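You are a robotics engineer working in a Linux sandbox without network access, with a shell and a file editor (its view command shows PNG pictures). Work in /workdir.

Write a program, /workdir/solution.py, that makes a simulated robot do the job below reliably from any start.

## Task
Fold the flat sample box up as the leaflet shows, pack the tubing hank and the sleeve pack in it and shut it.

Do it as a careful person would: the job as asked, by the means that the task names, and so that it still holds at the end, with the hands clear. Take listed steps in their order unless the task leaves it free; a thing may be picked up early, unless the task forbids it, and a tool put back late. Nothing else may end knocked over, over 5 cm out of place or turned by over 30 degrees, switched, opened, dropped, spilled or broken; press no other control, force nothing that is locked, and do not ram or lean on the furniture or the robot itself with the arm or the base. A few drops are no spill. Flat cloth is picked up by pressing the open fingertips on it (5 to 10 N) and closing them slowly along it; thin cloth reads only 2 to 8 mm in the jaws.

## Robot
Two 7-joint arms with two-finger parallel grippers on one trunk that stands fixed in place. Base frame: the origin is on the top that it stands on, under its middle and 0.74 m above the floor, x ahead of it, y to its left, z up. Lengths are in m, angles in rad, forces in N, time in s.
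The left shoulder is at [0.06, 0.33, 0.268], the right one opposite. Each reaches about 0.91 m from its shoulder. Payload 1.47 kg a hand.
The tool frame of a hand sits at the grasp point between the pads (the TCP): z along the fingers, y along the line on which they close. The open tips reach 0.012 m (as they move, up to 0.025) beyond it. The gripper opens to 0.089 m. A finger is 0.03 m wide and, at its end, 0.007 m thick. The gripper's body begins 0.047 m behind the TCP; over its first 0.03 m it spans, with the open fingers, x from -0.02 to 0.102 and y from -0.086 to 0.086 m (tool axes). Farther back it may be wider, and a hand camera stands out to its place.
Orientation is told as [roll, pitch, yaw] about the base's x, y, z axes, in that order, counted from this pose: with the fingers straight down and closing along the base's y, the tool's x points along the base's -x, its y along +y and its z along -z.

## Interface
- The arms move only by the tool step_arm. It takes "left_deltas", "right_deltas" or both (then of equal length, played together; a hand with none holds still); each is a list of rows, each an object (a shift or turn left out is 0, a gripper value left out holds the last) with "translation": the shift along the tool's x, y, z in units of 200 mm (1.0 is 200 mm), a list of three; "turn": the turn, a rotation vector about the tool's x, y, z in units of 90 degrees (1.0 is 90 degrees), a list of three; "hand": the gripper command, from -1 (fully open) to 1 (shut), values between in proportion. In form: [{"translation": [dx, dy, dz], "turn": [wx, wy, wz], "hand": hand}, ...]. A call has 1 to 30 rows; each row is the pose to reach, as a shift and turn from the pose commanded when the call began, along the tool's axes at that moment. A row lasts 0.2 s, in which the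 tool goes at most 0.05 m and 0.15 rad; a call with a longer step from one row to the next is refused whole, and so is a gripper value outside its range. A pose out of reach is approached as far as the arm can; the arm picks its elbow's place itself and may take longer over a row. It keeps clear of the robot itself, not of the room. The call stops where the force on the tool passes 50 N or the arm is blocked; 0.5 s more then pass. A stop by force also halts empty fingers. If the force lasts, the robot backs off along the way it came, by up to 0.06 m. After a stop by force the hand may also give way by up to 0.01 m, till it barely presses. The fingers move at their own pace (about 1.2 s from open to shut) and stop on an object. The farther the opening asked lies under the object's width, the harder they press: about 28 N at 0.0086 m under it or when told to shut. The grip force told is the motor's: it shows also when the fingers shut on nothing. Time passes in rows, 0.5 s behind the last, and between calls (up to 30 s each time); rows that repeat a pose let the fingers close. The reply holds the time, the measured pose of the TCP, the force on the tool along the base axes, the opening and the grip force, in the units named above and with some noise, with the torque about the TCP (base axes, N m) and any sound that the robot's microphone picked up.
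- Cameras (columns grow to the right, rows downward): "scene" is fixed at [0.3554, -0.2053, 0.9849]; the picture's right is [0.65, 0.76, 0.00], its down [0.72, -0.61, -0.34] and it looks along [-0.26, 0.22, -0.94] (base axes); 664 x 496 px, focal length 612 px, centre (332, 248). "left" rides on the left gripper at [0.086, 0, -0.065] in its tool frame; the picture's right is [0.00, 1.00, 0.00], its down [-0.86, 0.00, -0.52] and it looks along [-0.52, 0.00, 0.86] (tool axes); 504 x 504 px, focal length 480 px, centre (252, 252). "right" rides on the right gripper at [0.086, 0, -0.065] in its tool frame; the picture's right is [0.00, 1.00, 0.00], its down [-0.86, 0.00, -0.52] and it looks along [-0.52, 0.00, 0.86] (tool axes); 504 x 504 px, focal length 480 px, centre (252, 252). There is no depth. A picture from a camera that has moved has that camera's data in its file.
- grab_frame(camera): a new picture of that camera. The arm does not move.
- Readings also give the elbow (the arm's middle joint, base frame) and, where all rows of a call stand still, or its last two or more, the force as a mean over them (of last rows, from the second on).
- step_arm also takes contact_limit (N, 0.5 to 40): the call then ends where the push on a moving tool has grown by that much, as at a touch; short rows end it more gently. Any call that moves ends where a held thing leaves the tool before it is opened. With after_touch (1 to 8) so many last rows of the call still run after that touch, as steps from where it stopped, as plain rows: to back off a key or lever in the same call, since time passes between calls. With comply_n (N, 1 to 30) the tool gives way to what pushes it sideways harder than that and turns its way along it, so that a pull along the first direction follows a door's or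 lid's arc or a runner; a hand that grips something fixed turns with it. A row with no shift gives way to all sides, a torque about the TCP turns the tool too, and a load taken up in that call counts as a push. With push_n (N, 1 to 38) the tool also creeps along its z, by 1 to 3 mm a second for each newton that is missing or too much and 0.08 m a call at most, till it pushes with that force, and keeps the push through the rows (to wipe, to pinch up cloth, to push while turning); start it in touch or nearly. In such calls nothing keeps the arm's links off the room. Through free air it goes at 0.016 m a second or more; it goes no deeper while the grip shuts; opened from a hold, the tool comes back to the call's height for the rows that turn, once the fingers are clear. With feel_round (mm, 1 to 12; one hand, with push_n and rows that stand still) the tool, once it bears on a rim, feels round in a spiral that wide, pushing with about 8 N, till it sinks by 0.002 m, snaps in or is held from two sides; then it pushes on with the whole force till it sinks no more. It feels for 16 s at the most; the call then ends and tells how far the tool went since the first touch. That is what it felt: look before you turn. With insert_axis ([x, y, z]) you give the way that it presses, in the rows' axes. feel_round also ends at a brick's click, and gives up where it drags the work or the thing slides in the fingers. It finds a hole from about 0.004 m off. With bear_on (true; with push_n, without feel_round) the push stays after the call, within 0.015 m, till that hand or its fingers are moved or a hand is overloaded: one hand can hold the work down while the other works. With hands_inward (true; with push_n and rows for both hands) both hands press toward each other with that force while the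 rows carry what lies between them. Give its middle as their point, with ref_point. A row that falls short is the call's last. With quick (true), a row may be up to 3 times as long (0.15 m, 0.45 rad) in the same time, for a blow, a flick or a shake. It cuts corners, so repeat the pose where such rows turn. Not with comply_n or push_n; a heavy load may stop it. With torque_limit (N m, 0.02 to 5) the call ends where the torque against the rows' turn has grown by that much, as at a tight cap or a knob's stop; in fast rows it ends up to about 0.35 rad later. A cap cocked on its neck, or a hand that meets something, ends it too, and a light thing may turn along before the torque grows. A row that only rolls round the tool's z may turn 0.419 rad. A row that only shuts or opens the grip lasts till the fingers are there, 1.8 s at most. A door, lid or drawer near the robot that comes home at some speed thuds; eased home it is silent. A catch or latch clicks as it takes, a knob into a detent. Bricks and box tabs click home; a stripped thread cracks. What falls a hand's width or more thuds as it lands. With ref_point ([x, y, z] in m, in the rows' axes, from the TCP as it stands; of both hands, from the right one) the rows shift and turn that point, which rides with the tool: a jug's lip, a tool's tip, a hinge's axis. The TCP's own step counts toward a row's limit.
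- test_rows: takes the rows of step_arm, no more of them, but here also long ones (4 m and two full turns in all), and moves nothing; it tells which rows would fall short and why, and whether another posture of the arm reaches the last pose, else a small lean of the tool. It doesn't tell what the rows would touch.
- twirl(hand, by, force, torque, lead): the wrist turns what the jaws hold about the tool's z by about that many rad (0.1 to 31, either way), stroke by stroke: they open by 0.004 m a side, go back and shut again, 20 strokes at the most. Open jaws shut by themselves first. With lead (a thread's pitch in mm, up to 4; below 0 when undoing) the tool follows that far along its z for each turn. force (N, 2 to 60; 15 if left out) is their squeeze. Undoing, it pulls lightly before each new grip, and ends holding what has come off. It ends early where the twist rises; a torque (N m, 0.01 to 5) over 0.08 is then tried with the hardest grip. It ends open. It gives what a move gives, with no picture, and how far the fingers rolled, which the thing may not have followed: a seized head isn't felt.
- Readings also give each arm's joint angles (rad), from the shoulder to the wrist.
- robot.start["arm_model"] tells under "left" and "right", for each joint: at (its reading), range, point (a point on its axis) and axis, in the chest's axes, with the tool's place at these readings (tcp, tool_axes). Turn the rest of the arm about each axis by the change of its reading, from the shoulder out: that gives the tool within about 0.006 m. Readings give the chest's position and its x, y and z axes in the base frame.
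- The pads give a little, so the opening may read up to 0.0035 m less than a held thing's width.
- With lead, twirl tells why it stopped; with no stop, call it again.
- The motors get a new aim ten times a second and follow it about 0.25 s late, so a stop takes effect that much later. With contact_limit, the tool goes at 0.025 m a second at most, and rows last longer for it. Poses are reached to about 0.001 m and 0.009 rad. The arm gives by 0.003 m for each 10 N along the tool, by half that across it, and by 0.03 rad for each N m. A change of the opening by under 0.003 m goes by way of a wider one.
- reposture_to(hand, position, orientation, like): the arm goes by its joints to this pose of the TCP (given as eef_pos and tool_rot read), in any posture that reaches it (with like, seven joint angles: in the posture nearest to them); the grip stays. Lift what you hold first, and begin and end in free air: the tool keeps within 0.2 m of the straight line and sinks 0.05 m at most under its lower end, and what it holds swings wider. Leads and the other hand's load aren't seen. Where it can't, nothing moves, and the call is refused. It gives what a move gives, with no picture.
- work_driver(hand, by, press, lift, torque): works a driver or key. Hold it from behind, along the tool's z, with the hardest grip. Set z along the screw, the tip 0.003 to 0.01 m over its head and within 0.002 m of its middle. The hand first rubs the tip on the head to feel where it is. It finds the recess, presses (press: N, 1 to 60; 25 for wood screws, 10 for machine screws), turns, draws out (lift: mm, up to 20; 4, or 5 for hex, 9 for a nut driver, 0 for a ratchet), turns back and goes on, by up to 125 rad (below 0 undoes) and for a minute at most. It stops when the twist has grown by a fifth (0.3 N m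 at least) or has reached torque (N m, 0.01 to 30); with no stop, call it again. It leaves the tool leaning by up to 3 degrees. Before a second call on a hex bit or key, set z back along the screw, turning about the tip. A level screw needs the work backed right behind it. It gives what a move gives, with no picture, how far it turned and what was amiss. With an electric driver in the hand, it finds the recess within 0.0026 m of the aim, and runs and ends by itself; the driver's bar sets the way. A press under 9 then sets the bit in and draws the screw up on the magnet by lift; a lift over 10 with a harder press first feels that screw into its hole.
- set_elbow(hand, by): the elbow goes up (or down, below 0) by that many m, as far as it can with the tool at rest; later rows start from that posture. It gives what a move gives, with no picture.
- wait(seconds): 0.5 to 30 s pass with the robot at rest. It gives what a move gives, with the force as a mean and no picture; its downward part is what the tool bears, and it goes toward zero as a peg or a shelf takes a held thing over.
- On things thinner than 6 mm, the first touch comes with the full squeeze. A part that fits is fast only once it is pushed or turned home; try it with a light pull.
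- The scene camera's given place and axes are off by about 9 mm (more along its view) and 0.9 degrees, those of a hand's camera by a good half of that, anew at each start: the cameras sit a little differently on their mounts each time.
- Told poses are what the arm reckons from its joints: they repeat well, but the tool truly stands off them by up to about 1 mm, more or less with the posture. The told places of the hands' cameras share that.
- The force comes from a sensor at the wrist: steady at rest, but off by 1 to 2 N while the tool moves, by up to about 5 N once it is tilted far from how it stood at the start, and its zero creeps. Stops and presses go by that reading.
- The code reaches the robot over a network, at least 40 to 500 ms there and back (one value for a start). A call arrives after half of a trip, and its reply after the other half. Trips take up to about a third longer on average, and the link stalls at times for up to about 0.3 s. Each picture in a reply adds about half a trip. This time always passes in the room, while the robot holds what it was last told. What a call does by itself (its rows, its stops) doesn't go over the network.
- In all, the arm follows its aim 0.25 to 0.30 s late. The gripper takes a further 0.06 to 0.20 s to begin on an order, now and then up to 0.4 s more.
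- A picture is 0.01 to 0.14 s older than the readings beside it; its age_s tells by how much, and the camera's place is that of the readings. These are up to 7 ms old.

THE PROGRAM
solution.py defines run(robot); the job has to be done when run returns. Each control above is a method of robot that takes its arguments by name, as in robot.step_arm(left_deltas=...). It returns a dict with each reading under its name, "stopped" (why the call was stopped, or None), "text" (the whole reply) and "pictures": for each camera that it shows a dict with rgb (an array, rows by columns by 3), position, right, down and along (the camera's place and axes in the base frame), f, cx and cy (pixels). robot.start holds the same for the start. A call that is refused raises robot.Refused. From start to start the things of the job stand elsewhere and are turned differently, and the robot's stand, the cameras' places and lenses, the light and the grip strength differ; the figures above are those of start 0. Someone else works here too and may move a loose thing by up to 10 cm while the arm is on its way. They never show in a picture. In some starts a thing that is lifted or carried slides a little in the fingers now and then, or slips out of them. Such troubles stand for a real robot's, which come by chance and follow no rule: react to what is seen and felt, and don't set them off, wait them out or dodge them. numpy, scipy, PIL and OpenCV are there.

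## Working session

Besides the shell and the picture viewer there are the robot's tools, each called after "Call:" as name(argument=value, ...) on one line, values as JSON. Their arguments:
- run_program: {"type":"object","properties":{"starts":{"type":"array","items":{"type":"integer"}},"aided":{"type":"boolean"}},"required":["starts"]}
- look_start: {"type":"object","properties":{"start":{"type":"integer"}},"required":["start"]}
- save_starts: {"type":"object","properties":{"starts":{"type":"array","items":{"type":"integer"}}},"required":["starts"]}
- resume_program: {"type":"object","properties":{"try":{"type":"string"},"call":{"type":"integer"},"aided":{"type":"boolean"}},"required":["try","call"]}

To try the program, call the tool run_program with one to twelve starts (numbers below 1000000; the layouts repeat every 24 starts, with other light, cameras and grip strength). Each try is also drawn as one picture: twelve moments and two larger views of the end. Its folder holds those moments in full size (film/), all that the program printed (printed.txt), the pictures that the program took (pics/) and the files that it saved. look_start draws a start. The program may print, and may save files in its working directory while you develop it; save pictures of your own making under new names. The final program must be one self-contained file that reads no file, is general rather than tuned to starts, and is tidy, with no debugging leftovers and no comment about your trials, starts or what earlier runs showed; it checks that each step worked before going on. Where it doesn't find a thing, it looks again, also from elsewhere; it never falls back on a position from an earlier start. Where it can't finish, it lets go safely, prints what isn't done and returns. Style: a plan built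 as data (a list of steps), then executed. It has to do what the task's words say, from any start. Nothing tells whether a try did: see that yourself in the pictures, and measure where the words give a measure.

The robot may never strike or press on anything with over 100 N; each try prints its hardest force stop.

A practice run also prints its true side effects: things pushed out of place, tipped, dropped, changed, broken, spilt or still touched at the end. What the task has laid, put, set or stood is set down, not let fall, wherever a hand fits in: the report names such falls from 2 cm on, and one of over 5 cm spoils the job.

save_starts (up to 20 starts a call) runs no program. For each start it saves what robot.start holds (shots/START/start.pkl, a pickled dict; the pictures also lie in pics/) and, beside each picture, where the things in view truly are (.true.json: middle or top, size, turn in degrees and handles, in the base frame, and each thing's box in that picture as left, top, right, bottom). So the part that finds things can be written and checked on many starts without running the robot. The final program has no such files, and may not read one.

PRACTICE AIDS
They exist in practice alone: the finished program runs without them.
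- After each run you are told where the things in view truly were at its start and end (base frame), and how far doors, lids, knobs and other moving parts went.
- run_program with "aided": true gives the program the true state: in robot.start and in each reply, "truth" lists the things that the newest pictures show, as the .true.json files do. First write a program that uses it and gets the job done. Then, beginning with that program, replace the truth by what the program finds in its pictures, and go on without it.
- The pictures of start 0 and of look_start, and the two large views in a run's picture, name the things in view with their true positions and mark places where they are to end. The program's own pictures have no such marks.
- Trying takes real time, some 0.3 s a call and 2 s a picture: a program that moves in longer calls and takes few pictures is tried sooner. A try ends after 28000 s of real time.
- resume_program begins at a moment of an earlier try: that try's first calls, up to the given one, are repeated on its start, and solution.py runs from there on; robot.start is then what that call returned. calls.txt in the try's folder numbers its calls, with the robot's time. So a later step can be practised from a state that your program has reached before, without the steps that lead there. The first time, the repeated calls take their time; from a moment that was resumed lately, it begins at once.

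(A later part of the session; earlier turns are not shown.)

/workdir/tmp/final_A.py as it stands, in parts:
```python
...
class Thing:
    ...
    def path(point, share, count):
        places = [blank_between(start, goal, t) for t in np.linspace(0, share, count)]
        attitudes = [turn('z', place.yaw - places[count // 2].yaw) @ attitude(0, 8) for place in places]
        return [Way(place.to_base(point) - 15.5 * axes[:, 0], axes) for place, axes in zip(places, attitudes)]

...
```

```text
truly, at the start (base frame, m): flat sample box middle [0.168, -0.083, 0.002], turned 84.0 degrees; tubing hank middle [0.203, -0.314, 0.009], turned -82.0 degrees; flat sample box inside top [0.167, -0.082, 0.003], turned 84.0 degrees; sleeve pack middle [0.09, 0.188, 0.013], turned -140.0 degrees; flat sample box right front ear middle [0.263, 0.01, 0.002], turned to -0.0 degrees (shut 90.0, open 0.0); flat sample box inner wall middle [0.297, -0.095, 0.002], turned to 0.0 degrees (shut 90.0, open 0.0); flat sample box wall top middle [0.275, -0.093, 0.002], turned to -0.0 degrees (shut 90.0, open 0.0); flat sample box front wall middle [0.252, -0.091, 0.002], turned to -0.0 degrees (shut 90.0, open 0.0); flat sample box right side middle [0.178, 0.018, 0.002], turned to 0.0 degrees (shut 90.0, open 0.0); flat sample box left front ear middle [0.243, -0.191, 0.002], turned to -0.0 degrees (shut 90.0, open 0.0)
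truly, at the end (base frame, m): flat sample box middle [0.205, -0.059, 0.002], turned -1.0 degrees; flat sample box inside top [0.205, -0.057, 0.003], turned -1.0 degrees; flat sample box wall top middle [0.204, -0.12, 0.041], turned to 90.6 degrees (shut 90.0, open 0.0); flat sample box lid middle [0.205, -0.052, 0.04], turned to 93.6 degrees (shut 90.0, open 0.0); flat sample box right lid wing middle [0.282, -0.056, 0.026], turned to 92.8 degrees (shut 90.0, open 0.0); flat sample box lid flap middle [0.204, -0.112, 0.024], turned to 85.6 degrees (shut 90.0, open 0.0); flat sample box right side middle [0.286, -0.061, 0.021], turned to 91.9 degrees (shut 90.0, open 0.0); flat sample box front wall middle [0.204, -0.123, 0.021], turned to 89.2 degrees (shut 90.0, open 0.0); flat sample box inner wall middle [0.204, -0.116, 0.021], turned to 88.4 degrees (shut 90.0, open 0.0); flat sample box back wall middle [0.207, 0.006, 0.021], turned to 86.8 degrees (shut 90.0, open 0.0); flat sample box left lid wing middle [0.129, -0.053, 0.026], turned to 93.3 degrees (shut 90.0, open 0.0); flat sample box left side middle [0.124, -0.057, 0.021], turned to 90.3 degrees (shut 90.0, open 0.0); yellow probe sleeve middle [0.252, 0.399, 0.007], turned -90.0 degrees; green probe sleeve middle [0.156, 0.406, 0.007], turned -90.0 degrees
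truly, parts that move: flat sample box right front ear turns from 90 (shut) to 0 (open) degrees: -0 at the start, -74.3 to 142.9 on the way, 89.5 at the end; flat sample box inner wall turns from 90 (shut) to 0 (open) degrees: 0 at the start, -1.3 to 107.8 on the way, 88.4 at the end; flat sample box wall top turns from 90 (shut) to 0 (open) degrees: -0 at the start, -0 to 98.9 on the way, 90.6 at the end; flat sample box front wall turns from 90 (shut) to 0 (open) degrees: -0 at the start, -0 to 91.1 on the way, 89.2 at the end; flat sample box right side turns from 90 (shut) to 0 (open) degrees: 0 at the start, -0.1 to 159.1 on the way, 91.9 at the end; flat sample box left front ear turns from 90 (shut) to 0 (open) degrees: -0 at the start, -73.6 to 143.3 on the way, 89.5 at the end; flat sample box right back ear turns from 90 (shut) to 0 (open) degrees: 0 at the start, -74.3 to 118.7 on the way, 89.4 at the end; flat sample box left side turns from 90 (shut) to 0 (open) degrees: 0 at the start, 0 to 158.9 on the way, 90.3 at the end
fold: the finger slid off the edge
fold: the finger slid off the edge
roll_in: the inner wall did not go down
The box is folded, packed and shut.

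start 112: the program ran to its end; ended at 1019 s after 498 calls; force stops 0; side effects: none; picture: runs/090_start112/film.png
truly, at the start (base frame, m): flat sample box middle [0.22, -0.092, 0.002], turned 75.0 degrees; tubing hank middle [0.225, -0.339, 0.009], turned 159.0 degrees; flat sample box inside top [0.219, -0.091, 0.003], turned 75.0 degrees; sleeve pack middle [0.143, 0.097, 0.013], turned 112.0 degrees; flat sample box right front ear middle [0.328, -0.016, 0.002], turned to -0.0 degrees (shut 90.0, open 0.0); flat sample box inner wall middle [0.345, -0.125, 0.002], turned to 0.0 degrees (shut 90.0, open 0.0); flat sample box wall top middle [0.323, -0.119, 0.002], turned to -0.0 degrees (shut 90.0, open 0.0); flat sample box front wall middle [0.301, -0.113, 0.002], turned to -0.0 degrees (shut 90.0, open 0.0); flat sample box right side middle [0.246, 0.006, 0.002], turned to 0.0 degrees (shut 90.0, open 0.0); flat sample box left front ear middle [0.277, -0.211, 0.002], turned to -0.0 degrees (shut 90.0, open 0.0); flat sample box left side middle [0.195, -0.19, 0.002], turned to 0.0 degrees (shut 90.0, open 0.0); flat sample box right back ear middle [0.166, 0.027, 0.002], turned to 0.0 degrees (shut 90.0, open 0.0); flat sample box back wall middle [0.139, -0.071, 0.002], turned to -0.0 degrees (shut 90.0, open 0.0); flat sample box left back ear middle [0.114, -0.168, 0.002], turned to 0.0 degrees (shut 90.0, open 0.0); flat sample box right lid wing middle [0.084, 0.038, 0.002], turned to 0.0 degrees (shut 90.0, open 0.0)
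truly, at the end (base frame, m): flat sample box middle [0.207, -0.059, 0.002], turned -1.0 degrees; flat sample box inside top [0.207, -0.057, 0.003], turned -1.0 degrees; flat sample box wall top middle [0.206, -0.12, 0.041], turned to 89.3 degrees (shut 90.0, open 0.0); flat sample box lid middle [0.207, -0.052, 0.041], turned to 93.1 degrees (shut 90.0, open 0.0); flat sample box right lid wing middle [0.283, -0.055, 0.026], turned to 92.9 degrees (shut 90.0, open 0.0); flat sample box lid flap middle [0.206, -0.112, 0.026], turned to 86.0 degrees (shut 90.0, open 0.0); flat sample box inner wall middle [0.206, -0.116, 0.021], turned to 89.7 degrees (shut 90.0, open 0.0); flat sample box front wall middle [0.206, -0.123, 0.021], turned to 89.2 degrees (shut 90.0, open 0.0); flat sample box right side middle [0.288, -0.06, 0.021], turned to 91.8 degrees (shut 90.0, open 0.0); flat sample box back wall middle [0.208, 0.006, 0.021], turned to 86.7 degrees (shut 90.0, open 0.0); flat sample box left lid wing middle [0.131, -0.053, 0.026], turned to 92.8 degrees (shut 90.0, open 0.0); flat sample box left side middle [0.126, -0.058, 0.021], turned to 90.2 degrees (shut 90.0, open 0.0); yellow probe sleeve middle [0.302, 0.399, 0.007], turned -90.0 degrees; green probe sleeve middle [0.206, 0.406, 0.007], turned -90.0 degrees; red probe sleeve middle [0.254, 0.434, 0.007], turned -90.0 degrees
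truly, parts that move: flat sample box right front ear turns from 90 (shut) to 0 (open) degrees: -0 at the start, -73.7 to 149.9 on the way, 89.5 at the end; flat sample box inner wall turns from 90 (shut) to 0 (open) degrees: 0 at the start, -1 to 107.4 on the way, 89.7 at the end; flat sample box wall top turns from 90 (shut) to 0 (open) degrees: -0 at the start, -0 to 98.9 on the way, 89.3 at the end; flat sample box front wall turns from 90 (shut) to 0 (open) degrees: -0 at the start, -0 to 91.4 on the way, 89.2 at the end; flat sample box right side turns from 90 (shut) to 0 (open) degrees: 0 at the start, 0 to 158.9 on the way, 91.8 at the end; flat sample box left front ear turns from 90 (shut) to 0 (open) degrees: -0 at the start, -74.9 to 140.3 on the way, 89.5 at the end; flat sample box left side turns from 90 (shut) to 0 (open) degrees: 0 at the start, 0 to 159.3 on the way, 90.2 at the end; flat sample box right back ear turns from 90 (shut) to 0 (open) degrees: 0 at the start, -73.6 to 110.7 on the way, 89.4 at the end
fold: the finger slid off the edge
roll_in: the inner wall did not go down
The box is folded, packed and shut.

start 113: the program ran to its end; ended at 1300 s after 591 calls; force stops 0; side effects: none; picture: runs/090_start113/film.png
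truly, at the start (base frame, m): flat sample box middle [0.126, 0.09, 0.002], turned -87.0 degrees; tubing hank middle [0.228, 0.33, 0.009], turned -44.0 degrees; flat sample box inside top [0.128, 0.09, 0.003], turned -87.0 degrees; sleeve pack middle [0.039, -0.151, 0.013], turned 166.0 degrees; leaflet middle [0.514, 0.07, 0.133], turned -84.0 degrees; flat sample box lid flap middle [0.362, 0.101, 0.002], turned to 0.0 degrees (shut 90.0, open 0.0); flat sample box right lid wing middle [0.295, 0.007, 0.002], turned to 0.0 degrees (shut 90.0, open 0.0); flat sample box lid middle [0.288, 0.098, 0.002], turned to -0.0 degrees (shut 90.0, open 0.0); flat sample box right back ear middle [0.214, -0.007, 0.002], turned to 0.0 degrees (shut 90.0, open 0.0); flat sample box left lid wing middle [0.286, 0.189, 0.002], turned to 0.0 degrees (shut 90.0, open 0.0); flat sample box back wall middle [0.21, 0.094, 0.002], turned to -0.0 degrees (shut 90.0, open 0.0)
truly, at the end (base frame, m): flat sample box middle [0.206, -0.056, 0.002], turned -1.0 degrees; flat sample box inside top [0.206, -0.055, 0.003], turned -1.0 degrees; flat sample box wall top middle [0.205, -0.118, 0.041], turned to 89.7 degrees (shut 90.0, open 0.0); flat sample box lid middle [0.206, -0.049, 0.04], turned to 93.4 degrees (shut 90.0, open 0.0); flat sample box right lid wing middle [0.283, -0.053, 0.026], turned to 91.6 degrees (shut 90.0, open 0.0); flat sample box lid flap middle [0.205, -0.109, 0.025], turned to 85.8 degrees (shut 90.0, open 0.0); flat sample box front wall middle [0.205, -0.121, 0.021], turned to 89.2 degrees (shut 90.0, open 0.0); flat sample box inner wall middle [0.205, -0.114, 0.021], turned to 89.3 degrees (shut 90.0, open 0.0); flat sample box right side middle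 [0.287, -0.058, 0.021], turned to 92.0 degrees (shut 90.0, open 0.0); flat sample box back wall middle [0.207, 0.009, 0.021], turned to 86.7 degrees (shut 90.0, open 0.0); flat sample box left lid wing middle [0.13, -0.05, 0.026], turned to 93.6 degrees (shut 90.0, open 0.0); leaflet middle [0.514, 0.07, 0.133], turned -84.0 degrees; flat sample box left side middle [0.125, -0.055, 0.021], turned to 90.1 degrees (shut 90.0, open 0.0)
truly, parts that move: flat sample box lid flap turns from 90 (shut) to 0 (open) degrees: 0 at the start, 0 to 112.7 on the way, 85.8 at the end; flat sample box right lid wing turns from 90 (shut) to 0 (open) degrees: 0 at the start, 0 to 169.1 on the way, 91.6 at the end; flat sample box lid turns from 90 (shut) to 0 (open) degrees: -0 at the start, -0.1 to 93.4 on the way, 93.4 at the end; flat sample box right back ear turns from 90 (shut) to 0 (open) degrees: 0 at the start, -74.3 to 117.2 on the way, 89.4 at the end; flat sample box left lid wing turns from 90 (shut) to 0 (open) degrees: 0 at the start, -0.1 to 171.9 on the way, 93.6 at the end; flat sample box back wall turns from 90 (shut) to 0 (open) degrees: -0 at the start, -0.2 to 90.7 on the way, 86.7 at the end; flat sample box right side turns from 90 (shut) to 0 (open) degrees: 0 at the start, -0.1 to 159.1 on the way, 92 at the end; flat sample box left back ear turns from 90 (shut) to 0 (open) degrees: 0 at the start, -74.2 to 117.1 on the way, 89.3 at the end
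fold: the finger slid off the edge
roll_in: the inner wall did not go down
roll_in: the inner wall did not go down
The box is folded, packed and shut.

start 114: the program ran to its end; ended at 1156 s after 545 calls; force stops 0; side effects: none; picture: runs/090_start114/film.png
truly, at the start (base frame, m): flat sample box middle [0.15, 0.052, 0.002], turned -95.0 degrees; tubing hank middle [0.245, 0.287, 0.009], turned 144.0 degrees; flat sample box inside top [0.151, 0.052, 0.003], turned -95.0 degrees; sleeve pack middle [0.313, -0.115, 0.013], turned -118.0 degrees; leaflet middle [0.509, 0.149, 0.133], turned -85.0 degrees; flat sample box lid flap middle [0.385, 0.029, 0.002], turned to 0.0 degrees (shut 90.0, open 0.0); flat sample box right lid wing middle [0.305, -0.055, 0.002], turned to 0.0 degrees (shut 90.0, open 0.0); flat sample box lid middle [0.311, 0.036, 0.002], turned to -0.0 degrees (shut 90.0, open 0.0); flat sample box left lid wing middle [0.322, 0.127, 0.002], turned to 0.0 degrees (shut 90.0, open 0.0); flat sample box right back ear middle [0.223, -0.056, 0.002], turned to 0.0 degrees (shut 90.0, open 0.0); flat sample box back wall middle [0.233, 0.044, 0.002], turned to -0.0 degrees (shut 90.0, open 0.0); flat sample box left back ear middle [0.242, 0.144, 0.002], turned to 0.0 degrees (shut 90.0, open 0.0); flat sample box right side middle [0.14, -0.049, 0.002], turned to 0.0 degrees (shut 90.0, open 0.0); flat sample box left side middle [0.159, 0.153, 0.002], turned to 0.0 degrees (shut 90.0, open 0.0)
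truly, at the end (base frame, m): flat sample box middle [0.208, -0.059, 0.002], turned -1.0 degrees; flat sample box inside top [0.209, -0.057, 0.003], turned -1.0 degrees; flat sample box wall top middle [0.208, -0.12, 0.041], turned to 88.3 degrees (shut 90.0, open 0.0); flat sample box lid middle [0.209, -0.052, 0.039], turned to 94.2 degrees (shut 90.0, open 0.0); flat sample box right lid wing middle [0.285, -0.055, 0.025], turned to 92.3 degrees (shut 90.0, open 0.0); flat sample box lid flap middle [0.208, -0.112, 0.023], turned to 85.0 degrees (shut 90.0, open 0.0); flat sample box inner wall middle [0.208, -0.116, 0.022], turned to 90.7 degrees (shut 90.0, open 0.0); flat sample box front wall middle [0.208, -0.123, 0.021], turned to 89.2 degrees (shut 90.0, open 0.0); flat sample box right side middle [0.289, -0.06, 0.021], turned to 92.0 degrees (shut 90.0, open 0.0); flat sample box back wall middle [0.209, 0.006, 0.021], turned to 86.8 degrees (shut 90.0, open 0.0); leaflet middle [0.509, 0.149, 0.133], turned -85.0 degrees; flat sample box left lid wing middle [0.132, -0.053, 0.025], turned to 92.9 degrees (shut 90.0, open 0.0); flat sample box left side middle [0.127, -0.058, 0.021], turned to 90.1 degrees (shut 90.0, open 0.0)
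truly, parts that move: flat sample box lid flap turns from 90 (shut) to 0 (open) degrees: 0 at the start, 0 to 112.6 on the way, 85 at the end; flat sample box right lid wing turns from 90 (shut) to 0 (open) degrees: 0 at the start, -0.1 to 172 on the way, 92.3 at the end; flat sample box lid turns from 90 (shut) to 0 (open) degrees: -0 at the start, -0.1 to 94.3 on the way, 94.2 at the end; flat sample box left lid wing turns from 90 (shut) to 0 (open) degrees: 0 at the start, 0 to 170.3 on the way, 92.9 at the end; flat sample box right back ear turns from 90 (shut) to 0 (open) degrees: 0 at the start, -74 to 114.7 on the way, 89.4 at the end; flat sample box back wall turns from 90 (shut) to 0 (open) degrees: -0 at the start, -0.2 to 90.7 on the way, 86.8 at the end; flat sample box left back ear turns from 90 (shut) to 0 (open) degrees: 0 at the start, -71.8 to 116.4 on the way, 89.3 at the end; flat sample box right side turns from 90 (shut) to 0 (open) degrees: 0 at the start, 0 to 159 on the way, 92 at the end
put_aside: the fingers did not get the sleeve pack
fold: the finger slid off the edge
The box is folded, packed and shut.

start 115: the program ran to its end; ended at 1165 s after 504 calls; force stops 0; side effects: none; picture: runs/090_start115/film.png
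truly, at the start (base frame, m): flat sample box middle [0.158, -0.088, 0.002], turned 74.0 degrees; tubing hank middle [0.196, -0.346, 0.009], turned 57.0 degrees; flat sample box inside top [0.157, -0.088, 0.003], turned 74.0 degrees; sleeve pack middle [0.162, 0.245, 0.013], turned -126.0 degrees; flat sample box inner wall middle [0.282, -0.124, 0.002], turned to 0.0 degrees (shut 90.0, open 0.0); flat sample box wall top middle [0.261, -0.118, 0.002], turned to -0.0 degrees (shut 90.0, open 0.0); flat sample box front wall middle [0.239, -0.112, 0.002], turned to -0.0 degrees (shut 90.0, open 0.0); flat sample box right side middle [0.186, 0.009, 0.002], turned to 0.0 degrees (shut 90.0, open 0.0); flat sample box left front ear middle [0.212, -0.209, 0.002], turned to -0.0 degrees (shut 90.0, open 0.0); flat sample box right back ear middle [0.106, 0.031, 0.002], turned to 0.0 degrees (shut 90.0, open 0.0); flat sample box left side middle [0.13, -0.186, 0.002], turned to 0.0 degrees (shut 90.0, open 0.0); flat sample box back wall middle [0.078, -0.065, 0.002], turned to -0.0 degrees (shut 90.0, open 0.0)
truly, at the end (base frame, m): flat sample box middle [0.207, -0.058, 0.002], turned -1.0 degrees; flat sample box inside top [0.207, -0.056, 0.003], turned -1.0 degrees; flat sample box wall top middle [0.205, -0.119, 0.041], turned to 87.6 degrees (shut 90.0, open 0.0); flat sample box lid middle [0.207, -0.051, 0.04], turned to 93.4 degrees (shut 90.0, open 0.0); flat sample box right lid wing middle [0.283, -0.055, 0.026], turned to 92.1 degrees (shut 90.0, open 0.0); flat sample box lid flap middle [0.206, -0.11, 0.025], turned to 85.7 degrees (shut 90.0, open 0.0); flat sample box right side middle [0.288, -0.06, 0.021], turned to 91.9 degrees (shut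 90.0, open 0.0); flat sample box inner wall middle [0.205, -0.115, 0.022], turned to 91.5 degrees (shut 90.0, open 0.0); flat sample box front wall middle [0.205, -0.122, 0.021], turned to 89.2 degrees (shut 90.0, open 0.0); flat sample box back wall middle [0.209, 0.008, 0.021], turned to 86.7 degrees (shut 90.0, open 0.0); flat sample box left lid wing middle [0.131, -0.051, 0.026], turned to 93.7 degrees (shut 90.0, open 0.0); flat sample box left side middle [0.125, -0.056, 0.021], turned to 90.1 degrees (shut 90.0, open 0.0); yellow probe sleeve middle [0.252, 0.449, 0.007], turned -90.0 degrees
truly, parts that move: flat sample box inner wall turns from 90 (shut) to 0 (open) degrees: 0 at the start, -1.3 to 108.2 on the way, 91.5 at the end; flat sample box wall top turns from 90 (shut) to 0 (open) degrees: -0 at the start, -0 to 97.9 on the way, 87.6 at the end; flat sample box front wall turns from 90 (shut) to 0 (open) degrees: -0 at the start, -0 to 91.3 on the way, 89.2 at the end; flat sample box right side turns from 90 (shut) to 0 (open) degrees: 0 at the start, 0 to 159.6 on the way, 91.9 at the end; flat sample box left front ear turns from 90 (shut) to 0 (open) degrees: -0 at the start, -74.3 to 139.9 on the way, 89.5 at the end; flat sample box right back ear turns from 90 (shut) to 0 (open) degrees: 0 at the start, -75.7 to 117.1 on the way, 89.4 at the end; flat sample box left side turns from 90 (shut) to 0 (open) degrees: 0 at the start, 0 to 159.1 on the way, 90.1 at the end; flat sample box back wall turns from 90 (shut) to 0 (open) degrees: -0 at the start, -0.2 to 90.7 on the way, 86.7 at the end
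fold: the finger slid off the edge
pack: the tubing hank slid in the fingers
The box is folded, packed and shut.

start 116: the program ran to its end; ended at 1081 s after 520 calls; force stops 0; side effects: none; picture: runs/090_start116/film.png
truly, at the start (base frame, m): flat sample box middle [0.262, -0.065, 0.002], turned 73.0 degrees; tubing hank middle [0.229, -0.285, 0.009], turned 44.0 degrees; flat sample box inside top [0.26, -0.065, 0.003], turned 73.0 degrees; sleeve pack middle [0.313, 0.204, 0.013], turned 161.0 degrees; flat sample box right front ear middle [0.372, 0.006, 0.002], turned to -0.0 degrees (shut 90.0, open 0.0); flat sample box inner wall middle [0.385, -0.103, 0.002], turned to 0.0 degrees (shut 90.0, open 0.0); flat sample box right side middle [0.291, 0.031, 0.002], turned to 0.0 degrees (shut 90.0, open 0.0); flat sample box wall top middle [0.364, -0.097, 0.002], turned to -0.0 degrees (shut 90.0, open 0.0); flat sample box front wall middle [0.342, -0.09, 0.002], turned to -0.0 degrees (shut 90.0, open 0.0); flat sample box right back ear middle [0.212, 0.055, 0.002], turned to 0.0 degrees (shut 90.0, open 0.0); flat sample box left front ear middle [0.313, -0.187, 0.002], turned to -0.0 degrees (shut 90.0, open 0.0); flat sample box back wall middle [0.181, -0.041, 0.002], turned to -0.0 degrees (shut 90.0, open 0.0); flat sample box left side middle [0.232, -0.162, 0.002], turned to 0.0 degrees (shut 90.0, open 0.0); flat sample box right lid wing middle [0.13, 0.07, 0.002], turned to 0.0 degrees (shut 90.0, open 0.0); flat sample box left back ear middle [0.153, -0.138, 0.002], turned to 0.0 degrees (shut 90.0, open 0.0); flat sample box lid middle [0.106, -0.018, 0.002], turned to -0.0 degrees (shut 90.0, open 0.0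)
truly, at the end (base frame, m): flat sample box middle [0.205, -0.06, 0.002], turned 0.0 degrees; flat sample box inside top [0.205, -0.058, 0.003], turned 0.0 degrees; flat sample box wall top middle [0.205, -0.121, 0.041], turned to 89.0 degrees (shut 90.0, open 0.0); flat sample box lid middle [0.205, -0.052, 0.04], turned to 93.4 degrees (shut 90.0, open 0.0); flat sample box right lid wing middle [0.282, -0.055, 0.026], turned to 92.2 degrees (shut 90.0, open 0.0); flat sample box lid flap middle [0.205, -0.112, 0.025], turned to 85.7 degrees (shut 90.0, open 0.0); flat sample box right side middle [0.286, -0.06, 0.021], turned to 92.0 degrees (shut 90.0, open 0.0); flat sample box inner wall middle [0.205, -0.117, 0.021], turned to 90.1 degrees (shut 90.0, open 0.0); flat sample box front wall middle [0.205, -0.124, 0.021], turned to 89.2 degrees (shut 90.0, open 0.0); flat sample box back wall middle [0.206, 0.006, 0.021], turned to 86.8 degrees (shut 90.0, open 0.0); flat sample box left lid wing middle [0.129, -0.054, 0.026], turned to 92.6 degrees (shut 90.0, open 0.0); flat sample box left side middle [0.124, -0.059, 0.021], turned to 90.3 degrees (shut 90.0, open 0.0); yellow probe sleeve middle [0.302, 0.449, 0.007], turned -90.0 degrees; green probe sleeve middle [0.206, 0.456, 0.007], turned -90.0 degrees
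truly, parts that move: flat sample box right front ear turns from 90 (shut) to 0 (open) degrees: -0 at the start, -76.1 to 146.8 on the way, 89.5 at the end; flat sample box inner wall turns from 90 (shut) to 0 (open) degrees: 0 at the start, -1.3 to 108.9 on the way, 90.1 at the end; flat sample box right side turns from 90 (shut) to 0 (open) degrees: 0 at the start, 0 to 159.7 on the way, 92 at the end; flat sample box wall top turns from 90 (shut) to 0 (open) degrees: -0 at the start, -0 to 99 on the way, 89 at the end; flat sample box front wall turns from 90 (shut) to 0 (open) degrees: -0 at the start, -0.1 to 90.9 on the way, 89.2 at the end; flat sample box right back ear turns from 90 (shut) to 0 (open) degrees: 0 at the start, -76 to 116.4 on the way, 89.4 at the end; flat sample box left front ear turns from 90 (shut) to 0 (open) degrees: -0 at the start, -75.1 to 141.7 on the way, 89.5 at the end; flat sample box back wall turns from 90 (shut) to 0 (open) degrees: -0 at the start, -0.2 to 90.7 on the way, 86.8 at the end
fold: the finger slid off the edge
fold: the finger slid off the edge
roll_in: the inner wall did not go down
The box is folded, packed and shut.

start 117: the program ran to its end; ended at 1051 s after 505 calls; force stops 0; side effects: none; picture: runs/090_start117/film.png
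truly, at the start (base frame, m): flat sample box middle [0.257, -0.103, 0.002], turned 107.0 degrees; tubing hank middle [0.224, -0.319, 0.009], turned 74.0 degrees; flat sample box inside top [0.255, -0.104, 0.003], turned 107.0 degrees; sleeve pack middle [0.254, 0.094, 0.013], turned -131.0 degrees; flat sample box inner wall middle [0.38, -0.065, 0.002], turned to 0.0 degrees (shut 90.0, open 0.0); flat sample box wall top middle [0.358, -0.072, 0.002], turned to -0.0 degrees (shut 90.0, open 0.0); flat sample box right front ear middle [0.308, 0.018, 0.002], turned to -0.0 degrees (shut 90.0, open 0.0); flat sample box front wall middle [0.337, -0.079, 0.002], turned to -0.0 degrees (shut 90.0, open 0.0); flat sample box left front ear middle [0.367, -0.175, 0.002], turned to -0.0 degrees (shut 90.0, open 0.0); flat sample box left side middle [0.286, -0.2, 0.002], turned to 0.0 degrees (shut 90.0, open 0.0); flat sample box right side middle [0.227, -0.006, 0.002], turned to 0.0 degrees (shut 90.0, open 0.0); flat sample box left back ear middle [0.207, -0.224, 0.002], turned to 0.0 degrees (shut 90.0, open 0.0)
truly, at the end (base frame, m): flat sample box middle [0.206, -0.058, 0.002], turned -1.0 degrees; flat sample box inside top [0.206, -0.056, 0.003], turned -1.0 degrees; flat sample box wall top middle [0.205, -0.119, 0.041], turned to 90.6 degrees (shut 90.0, open 0.0); flat sample box lid middle [0.206, -0.051, 0.041], turned to 92.7 degrees (shut 90.0, open 0.0); flat sample box lid flap middle [0.205, -0.111, 0.027], turned to 86.4 degrees (shut 90.0, open 0.0); flat sample box right lid wing middle [0.282, -0.055, 0.027], turned to 93.0 degrees (shut 90.0, open 0.0); flat sample box front wall middle [0.205, -0.122, 0.021], turned to 89.2 degrees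 (shut 90.0, open 0.0); flat sample box right side middle [0.287, -0.059, 0.021], turned to 91.9 degrees (shut 90.0, open 0.0); flat sample box inner wall middle [0.205, -0.115, 0.021], turned to 88.4 degrees (shut 90.0, open 0.0); flat sample box back wall middle [0.207, 0.007, 0.021], turned to 86.7 degrees (shut 90.0, open 0.0); flat sample box left lid wing middle [0.129, -0.052, 0.027], turned to 92.1 degrees (shut 90.0, open 0.0); flat sample box left side middle [0.124, -0.056, 0.021], turned to 90.5 degrees (shut 90.0, open 0.0); yellow probe sleeve middle [0.302, 0.399, 0.007], turned -90.0 degrees; green probe sleeve middle [0.206, 0.406, 0.007], turned -90.0 degrees; red probe sleeve middle [0.254, 0.434, 0.007], turned -90.0 degrees
truly, parts that move: flat sample box inner wall turns from 90 (shut) to 0 (open) degrees: 0 at the start, -1 to 105.8 on the way, 88.4 at the end; flat sample box wall top turns from 90 (shut) to 0 (open) degrees: -0 at the start, -0.3 to 99 on the way, 90.6 at the end; flat sample box right front ear turns from 90 (shut) to 0 (open) degrees: -0 at the start, -74.6 to 147.5 on the way, 89.5 at the end; flat sample box front wall turns from 90 (shut) to 0 (open) degrees: -0 at the start, -0 to 91.3 on the way, 89.2 at the end; flat sample box left front ear turns from 90 (shut) to 0 (open) degrees: -0 at the start, -76.5 to 145.6 on the way, 89.5 at the end; flat sample box left side turns from 90 (shut) to 0 (open) degrees: 0 at the start, 0 to 159.8 on the way, 90.5 at the end; flat sample box right side turns from 90 (shut) to 0 (open) degrees: 0 at the start, -0.1 to 159.2 on the way, 91.9 at the end; flat sample box left back ear turns from 90 (shut) to 0 (open) degrees: 0 at the start, -76.5 to 114.5 on the way, 89.3 at the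 end
fold: the finger slid off the edge
fold: the finger slid off the edge
roll_in: the inner wall did not go down
The box is folded, packed and shut.

start 118: the program ran to its end; ended at 1020 s after 460 calls; force stops 0; side effects: none; picture: runs/090_start118/film.png
truly, at the start (base frame, m): flat sample box middle [0.197, -0.075, 0.002], turned 112.0 degrees; tubing hank middle [0.193, -0.325, 0.009], turned 28.0 degrees; flat sample box inside top [0.196, -0.076, 0.003], turned 112.0 degrees; sleeve pack middle [0.093, 0.141, 0.013], turned -77.0 degrees; flat sample box inner wall middle [0.317, -0.027, 0.002], turned to 0.0 degrees (shut 90.0, open 0.0); flat sample box wall top middle [0.296, -0.035, 0.002], turned to -0.0 degrees (shut 90.0, open 0.0); flat sample box front wall middle [0.275, -0.044, 0.002], turned to -0.0 degrees (shut 90.0, open 0.0); flat sample box left front ear middle [0.314, -0.137, 0.002], turned to -0.0 degrees (shut 90.0, open 0.0); flat sample box right front ear middle [0.238, 0.05, 0.002], turned to -0.0 degrees (shut 90.0, open 0.0); flat sample box left side middle [0.235, -0.169, 0.002], turned to 0.0 degrees (shut 90.0, open 0.0); flat sample box right side middle [0.159, 0.019, 0.002], turned to 0.0 degrees (shut 90.0, open 0.0)
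truly, at the end (base frame, m): flat sample box middle [0.205, -0.059, 0.002], turned -1.0 degrees; flat sample box inside top [0.205, -0.057, 0.003], turned -1.0 degrees; flat sample box wall top middle [0.204, -0.12, 0.041], turned to 88.7 degrees (shut 90.0, open 0.0); flat sample box lid middle [0.205, -0.052, 0.04], turned to 93.4 degrees (shut 90.0, open 0.0); flat sample box right lid wing middle [0.281, -0.055, 0.026], turned to 93.0 degrees (shut 90.0, open 0.0); flat sample box lid flap middle [0.204, -0.112, 0.025], turned to 85.7 degrees (shut 90.0, open 0.0); flat sample box right side middle [0.286, -0.06, 0.021], turned to 91.9 degrees (shut 90.0, open 0.0); flat sample box inner wall middle [0.204, -0.116, 0.022], turned to 90.4 degrees (shut 90.0, open 0.0); flat sample box front wall middle [0.204, -0.123, 0.021], turned to 89.2 degrees (shut 90.0, open 0.0); flat sample box back wall middle [0.206, 0.006, 0.021], turned to 86.8 degrees (shut 90.0, open 0.0); flat sample box left lid wing middle [0.129, -0.053, 0.026], turned to 93.1 degrees (shut 90.0, open 0.0); flat sample box left side middle [0.123, -0.058, 0.021], turned to 90.4 degrees (shut 90.0, open 0.0); green probe sleeve middle [0.206, 0.406, 0.007], turned -90.0 degrees; red probe sleeve middle [0.254, 0.434, 0.007], turned -90.0 degrees
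truly, parts that move: flat sample box inner wall turns from 90 (shut) to 0 (open) degrees: 0 at the start, -0.6 to 108.1 on the way, 90.4 at the end; flat sample box wall top turns from 90 (shut) to 0 (open) degrees: -0 at the start, -0 to 99.1 on the way, 88.7 at the end; flat sample box front wall turns from 90 (shut) to 0 (open) degrees: -0 at the start, -0 to 91.5 on the way, 89.2 at the end; flat sample box left front ear turns from 90 (shut) to 0 (open) degrees: -0 at the start, -76.4 to 145.9 on the way, 89.5 at the end; flat sample box right front ear turns from 90 (shut) to 0 (open) degrees: -0 at the start, -73.1 to 144.8 on the way, 89.5 at the end; flat sample box left side turns from 90 (shut) to 0 (open) degrees: 0 at the start, 0 to 159.8 on the way, 90.4 at the end; flat sample box right side turns from 90 (shut) to 0 (open) degrees: 0 at the start, -0.1 to 158.7 on the way, 91.9 at the end; flat sample box left back ear turns from 90 (shut) to 0 (open) degrees: 0 at the start, -76.4 to 115.5 on the way, 89.3 at the end
roll_in: the inner wall did not go down
The box is folded, packed and shut.

start 119: the program ran to its end; ended at 993 s after 482 calls; force stops 0; side effects: none; picture: runs/090_start119/film.png
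truly, at the start (base frame, m): flat sample box middle [0.197, -0.023, 0.002], turned 109.0 degrees; tubing hank middle [0.205, -0.285, 0.009], turned -137.0 degrees; flat sample box inside top [0.195, -0.024, 0.003], turned 109.0 degrees; sleeve pack middle [0.238, 0.175, 0.013], turned 49.0 degrees; flat sample box inner wall middle [0.319, 0.018, 0.002], turned to 0.0 degrees (shut 90.0, open 0.0); flat sample box wall top middle [0.298, 0.011, 0.002], turned to -0.0 degrees (shut 90.0, open 0.0); flat sample box right front ear middle [0.245, 0.099, 0.002], turned to -0.0 degrees (shut 90.0, open 0.0); flat sample box front wall middle [0.276, 0.003, 0.002], turned to -0.0 degrees (shut 90.0, open 0.0); flat sample box left front ear middle [0.309, -0.092, 0.002], turned to -0.0 degrees (shut 90.0, open 0.0); flat sample box right side middle [0.164, 0.073, 0.002], turned to 0.0 degrees (shut 90.0, open 0.0); flat sample box left side middle [0.229, -0.119, 0.002], turned to 0.0 degrees (shut 90.0, open 0.0); flat sample box left back ear middle [0.15, -0.145, 0.002], turned to 0.0 degrees (shut 90.0, open 0.0); flat sample box right back ear middle [0.086, 0.046, 0.002], turned to 0.0 degrees (shut 90.0, open 0.0); blue probe sleeve middle [0.3, 0.476, 0.007], turned -90.0 degrees
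truly, at the end (base frame, m): flat sample box middle [0.207, -0.058, 0.002], turned -1.0 degrees; flat sample box inside top [0.207, -0.057, 0.003], turned -1.0 degrees; flat sample box wall top middle [0.206, -0.119, 0.041], turned to 88.4 degrees (shut 90.0, open 0.0); flat sample box lid middle [0.207, -0.051, 0.041], turned to 92.7 degrees (shut 90.0, open 0.0); flat sample box lid flap middle [0.206, -0.111, 0.027], turned to 86.3 degrees (shut 90.0, open 0.0); flat sample box right lid wing middle [0.283, -0.055, 0.027], turned to 91.0 degrees (shut 90.0, open 0.0); flat sample box right side middle [0.287, -0.06, 0.021], turned to 91.9 degrees (shut 90.0, open 0.0); flat sample box inner wall middle [0.206, -0.116, 0.022], turned to 90.6 degrees (shut 90.0, open 0.0); flat sample box front wall middle [0.206, -0.123, 0.021], turned to 89.2 degrees (shut 90.0, open 0.0); flat sample box back wall middle [0.208, 0.007, 0.021], turned to 86.7 degrees (shut 90.0, open 0.0); flat sample box left lid wing middle [0.13, -0.053, 0.027], turned to 93.2 degrees (shut 90.0, open 0.0); flat sample box left side middle [0.125, -0.057, 0.021], turned to 90.2 degrees (shut 90.0, open 0.0); yellow probe sleeve middle [0.252, 0.449, 0.007], turned -90.0 degrees
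truly, parts that move: flat sample box inner wall turns from 90 (shut) to 0 (open) degrees: 0 at the start, -1.4 to 108.7 on the way, 90.6 at the end; flat sample box wall top turns from 90 (shut) to 0 (open) degrees: -0 at the start, -0 to 98.6 on the way, 88.4 at the end; flat sample box right front ear turns from 90 (shut) to 0 (open) degrees: -0 at the start, -76.7 to 142.9 on the way, 89.5 at the end; flat sample box front wall turns from 90 (shut) to 0 (open) degrees: -0 at the start, -0 to 91.1 on the way, 89.2 at the end; flat sample box left front ear turns from 90 (shut) to 0 (open) degrees: -0 at the start, -72.6 to 145.1 on the way, 89.5 at the end; flat sample box right side turns from 90 (shut) to 0 (open) degrees: 0 at the start, 0 to 159.9 on the way, 91.9 at the end; flat sample box left side turns from 90 (shut) to 0 (open) degrees: 0 at the start, 0 to 158.6 on the way, 90.2 at the end; flat sample box left back ear turns from 90 (shut) to 0 (open) degrees: 0 at the start, -72.6 to 115.2 on the way, 89.3 at the end
fold: the finger slid off the edge
The box is folded, packed and shut.
```

View /workdir/runs/090_start114/film.png

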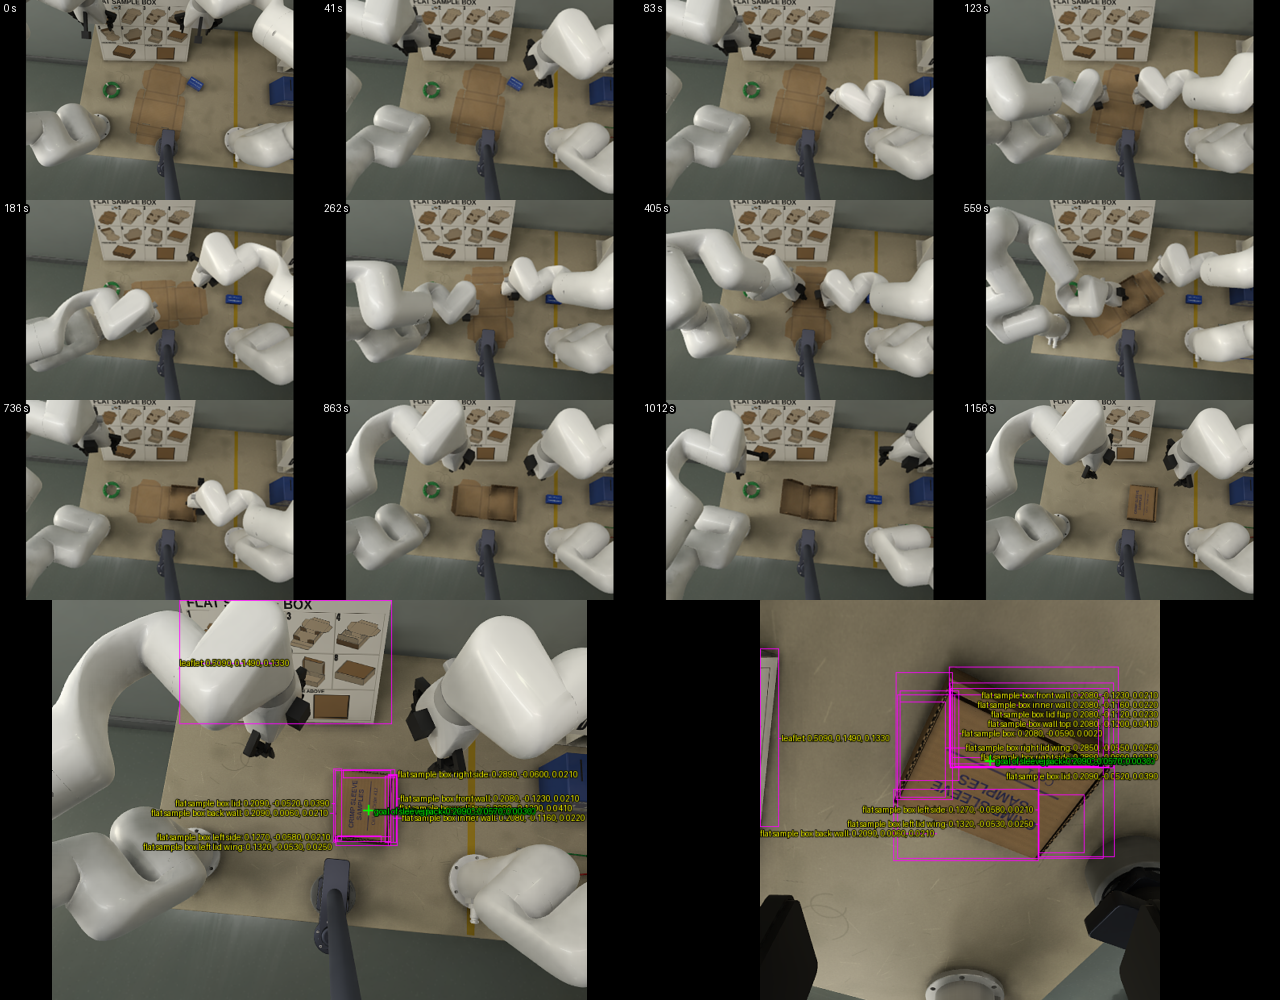

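```bash
cd /workdir; ls runs/090_start114 runs/090_start114/film; ls runs/090_start114/pics | wc -l; ls runs/090_start114/pics | tail -30; cat dev/mont.py
```

```text
runs/090_start114:
calls.txt
film
film.png
pics
printed.txt
solution.py

runs/090_start114/film:
00_0s.png
01_41s.png
02_83s.png
03_123s.png
04_181s.png
05_262s.png
06_405s.png
07_559s.png
08_736s.png
09_863s.png
10_1012s.png
11_1156s.png
230
547_left.json
547_left.png
548_right.json
548_right.png
551_right.json
551_right.png
555_right.json
555_right.png
559_right.json
559_right.png
561_right.json
561_right.png
564_right.json
564_right.png
572_left.json
572_left.png
573_right.json
573_right.png
574_left.json
574_left.png
575_right.json
575_right.png
579_left.json
579_left.png
585_left.json
585_left.png
601_left.json
601_left.png
602_right.json
602_right.png
import sys
from PIL import Image
out=sys.argv[1]; cols=int(sys.argv[2]); sc=float(sys.argv[3])
ims=[Image.open(f).convert('RGB') for f in sys.argv[4:]]
ims=[i.resize((int(i.width*sc),int(i.height*sc)),Image.LANCZOS) for i in ims]
w=max(i.width for i in ims);h=max(i.height for i in ims)
W=Image.new('RGB',(w*cols,h*((len(ims)+cols-1)//cols)))
for k,i in enumerate(ims): W.paste(i,((k%cols)*w,(k//cols)*h))
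W.save(out)
```

```bash
cd /workdir && cat > tmp/endmont.py <<'EOF'
import sys,glob,os
from PIL import Image, ImageDraw
run=sys.argv[1]
dirs=sorted(glob.glob(f'runs/{run}_start*'))
W=Image.new('RGB',(6*250,((len(dirs)+2)//3)*250))
for k,d in enumerate(dirs):
    r=sorted(glob.glob(d+'/pics/*_right.png'),key=lambda f:int(os.path.basename(f).split('_')[0]))
    for j,f in enumerate((r[-2],r[-1])):
        im=Image.open(f).convert('RGB').crop((60,20,460,420)).resize((250,250),Image.LANCZOS)
        ImageDraw.Draw(im).text((4,4),d.split('start')[1]+' '+os.path.basename(f),fill='yellow')
        W.paste(im,(((k%3)*2+j)*250,(k//3)*250))
W.save(f'tmp/end_{run}.png')
EOF
python3 tmp/endmont.py 090; ls start0/pics; ls runs | tail -30 | tr '\n' ' '; ls tmp/*leaf* 2>/dev/null
```

```text
000_left.json
000_left.png
000_right.json
000_right.png
000_scene.json
000_scene.png
087_start41 087_start43 087_start44 087_start45 087_start47 088_start45 089_start48 089_start49 089_start50 089_start53 089_start55 089_start56 089_start58 089_start61 089_start62 089_start66 089_start69 089_start70 090_start108 090_start109 090_start110 090_start111 090_start112 090_start113 090_start114 090_start115 090_start116 090_start117 090_start118 090_start119 tmp/leaf.py
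tmp/leaf2.py
```

View /workdir/tmp/end_090.png

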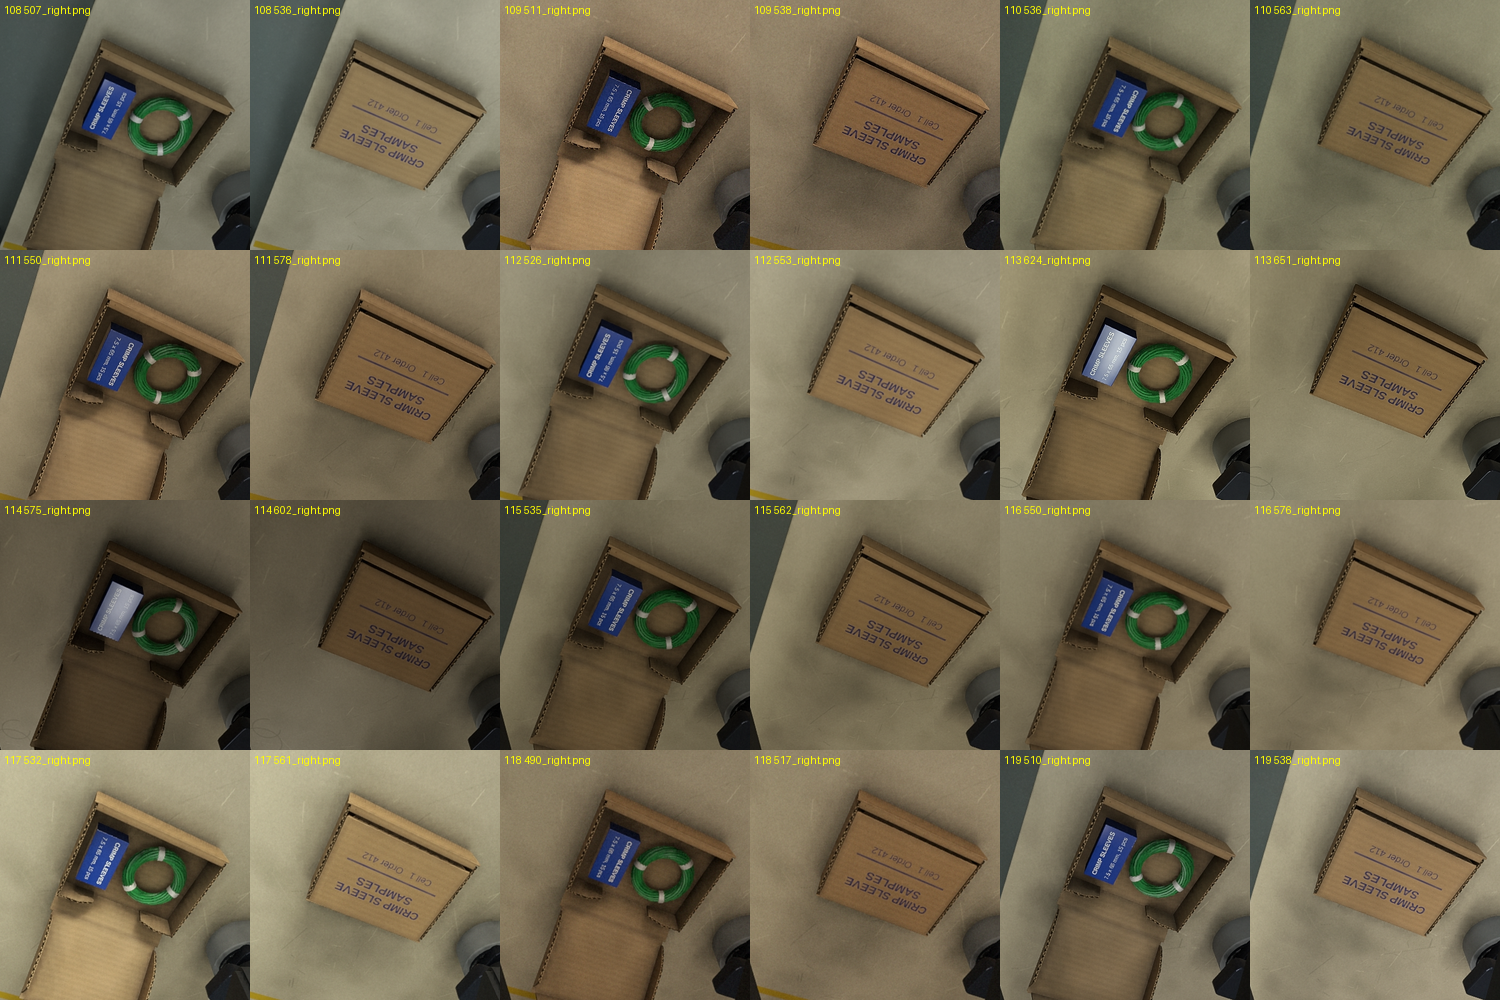

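```bash
cd /workdir && md5sum solution.py runs/090_start114/solution.py && sed -n 1,45p runs/090_start114/calls.txt | cut -c1-170; ls runs/090_start114/pics/*.png | head -30 | xargs -n1 basename | tr '\n' ' '
```

```text
0c494132884bb7dfede242cc8e3c6d48  solution.py
0c494132884bb7dfede242cc8e3c6d48  runs/090_start114/solution.py
1 4.1 s reposture_to
2 8.5 s reposture_to
3 9.4 s step_arm
4 9.5 s grab_frame
5 9.7 s grab_frame
6 12.4 s reposture_to
7 12.6 s grab_frame
8 14.4 s reposture_to
9 16.3 s reposture_to
10 16.4 s grab_frame
11 18.3 s reposture_to
12 19.8 s reposture_to
13 19.9 s grab_frame
14 22.3 s reposture_to
15 23.9 s reposture_to
16 24.1 s grab_frame
17 26.1 s reposture_to
18 29.4 s reposture_to
19 29.5 s grab_frame
20 29.8 s grab_frame
21 35.9 s grab_frame
22 36.1 s grab_frame
23 41.0 s reposture_to
24 43.5 s reposture_to
25 43.6 s grab_frame
26 44.9 s step_arm
27 48.3 s reposture_to
28 49.3 s step_arm
29 49.5 s grab_frame
30 50.8 s step_arm
31 53.3 s step_arm
32 54.7 s step_arm
33 56.6 s step_arm
34 61.7 s reposture_to
35 64.2 s reposture_to
36 65.7 s step_arm
37 65.8 s grab_frame
38 66.0 s grab_frame
39 70.9 s reposture_to
40 73.4 s reposture_to
41 73.5 s grab_frame
42 74.8 s step_arm
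43 78.0 s reposture_to
44 79.2 s step_arm
45 79.3 s grab_frame
000_left.png 000_right.png 000_scene.png 005_left.png 006_right.png 008_left.png 012_right.png 016_left.png 019_right.png 023_left.png 024_right.png 025_left.png 027_right.png 031_right.png 036_right.png 046_left.png 047_right.png 051_right.png 056_right.png 061_right.png 063_right.png 066_right.png 076_left.png 077_right.png 082_left.png 096_left.png 097_right.png 102_left.png 116_left.png 117_right.png 
```

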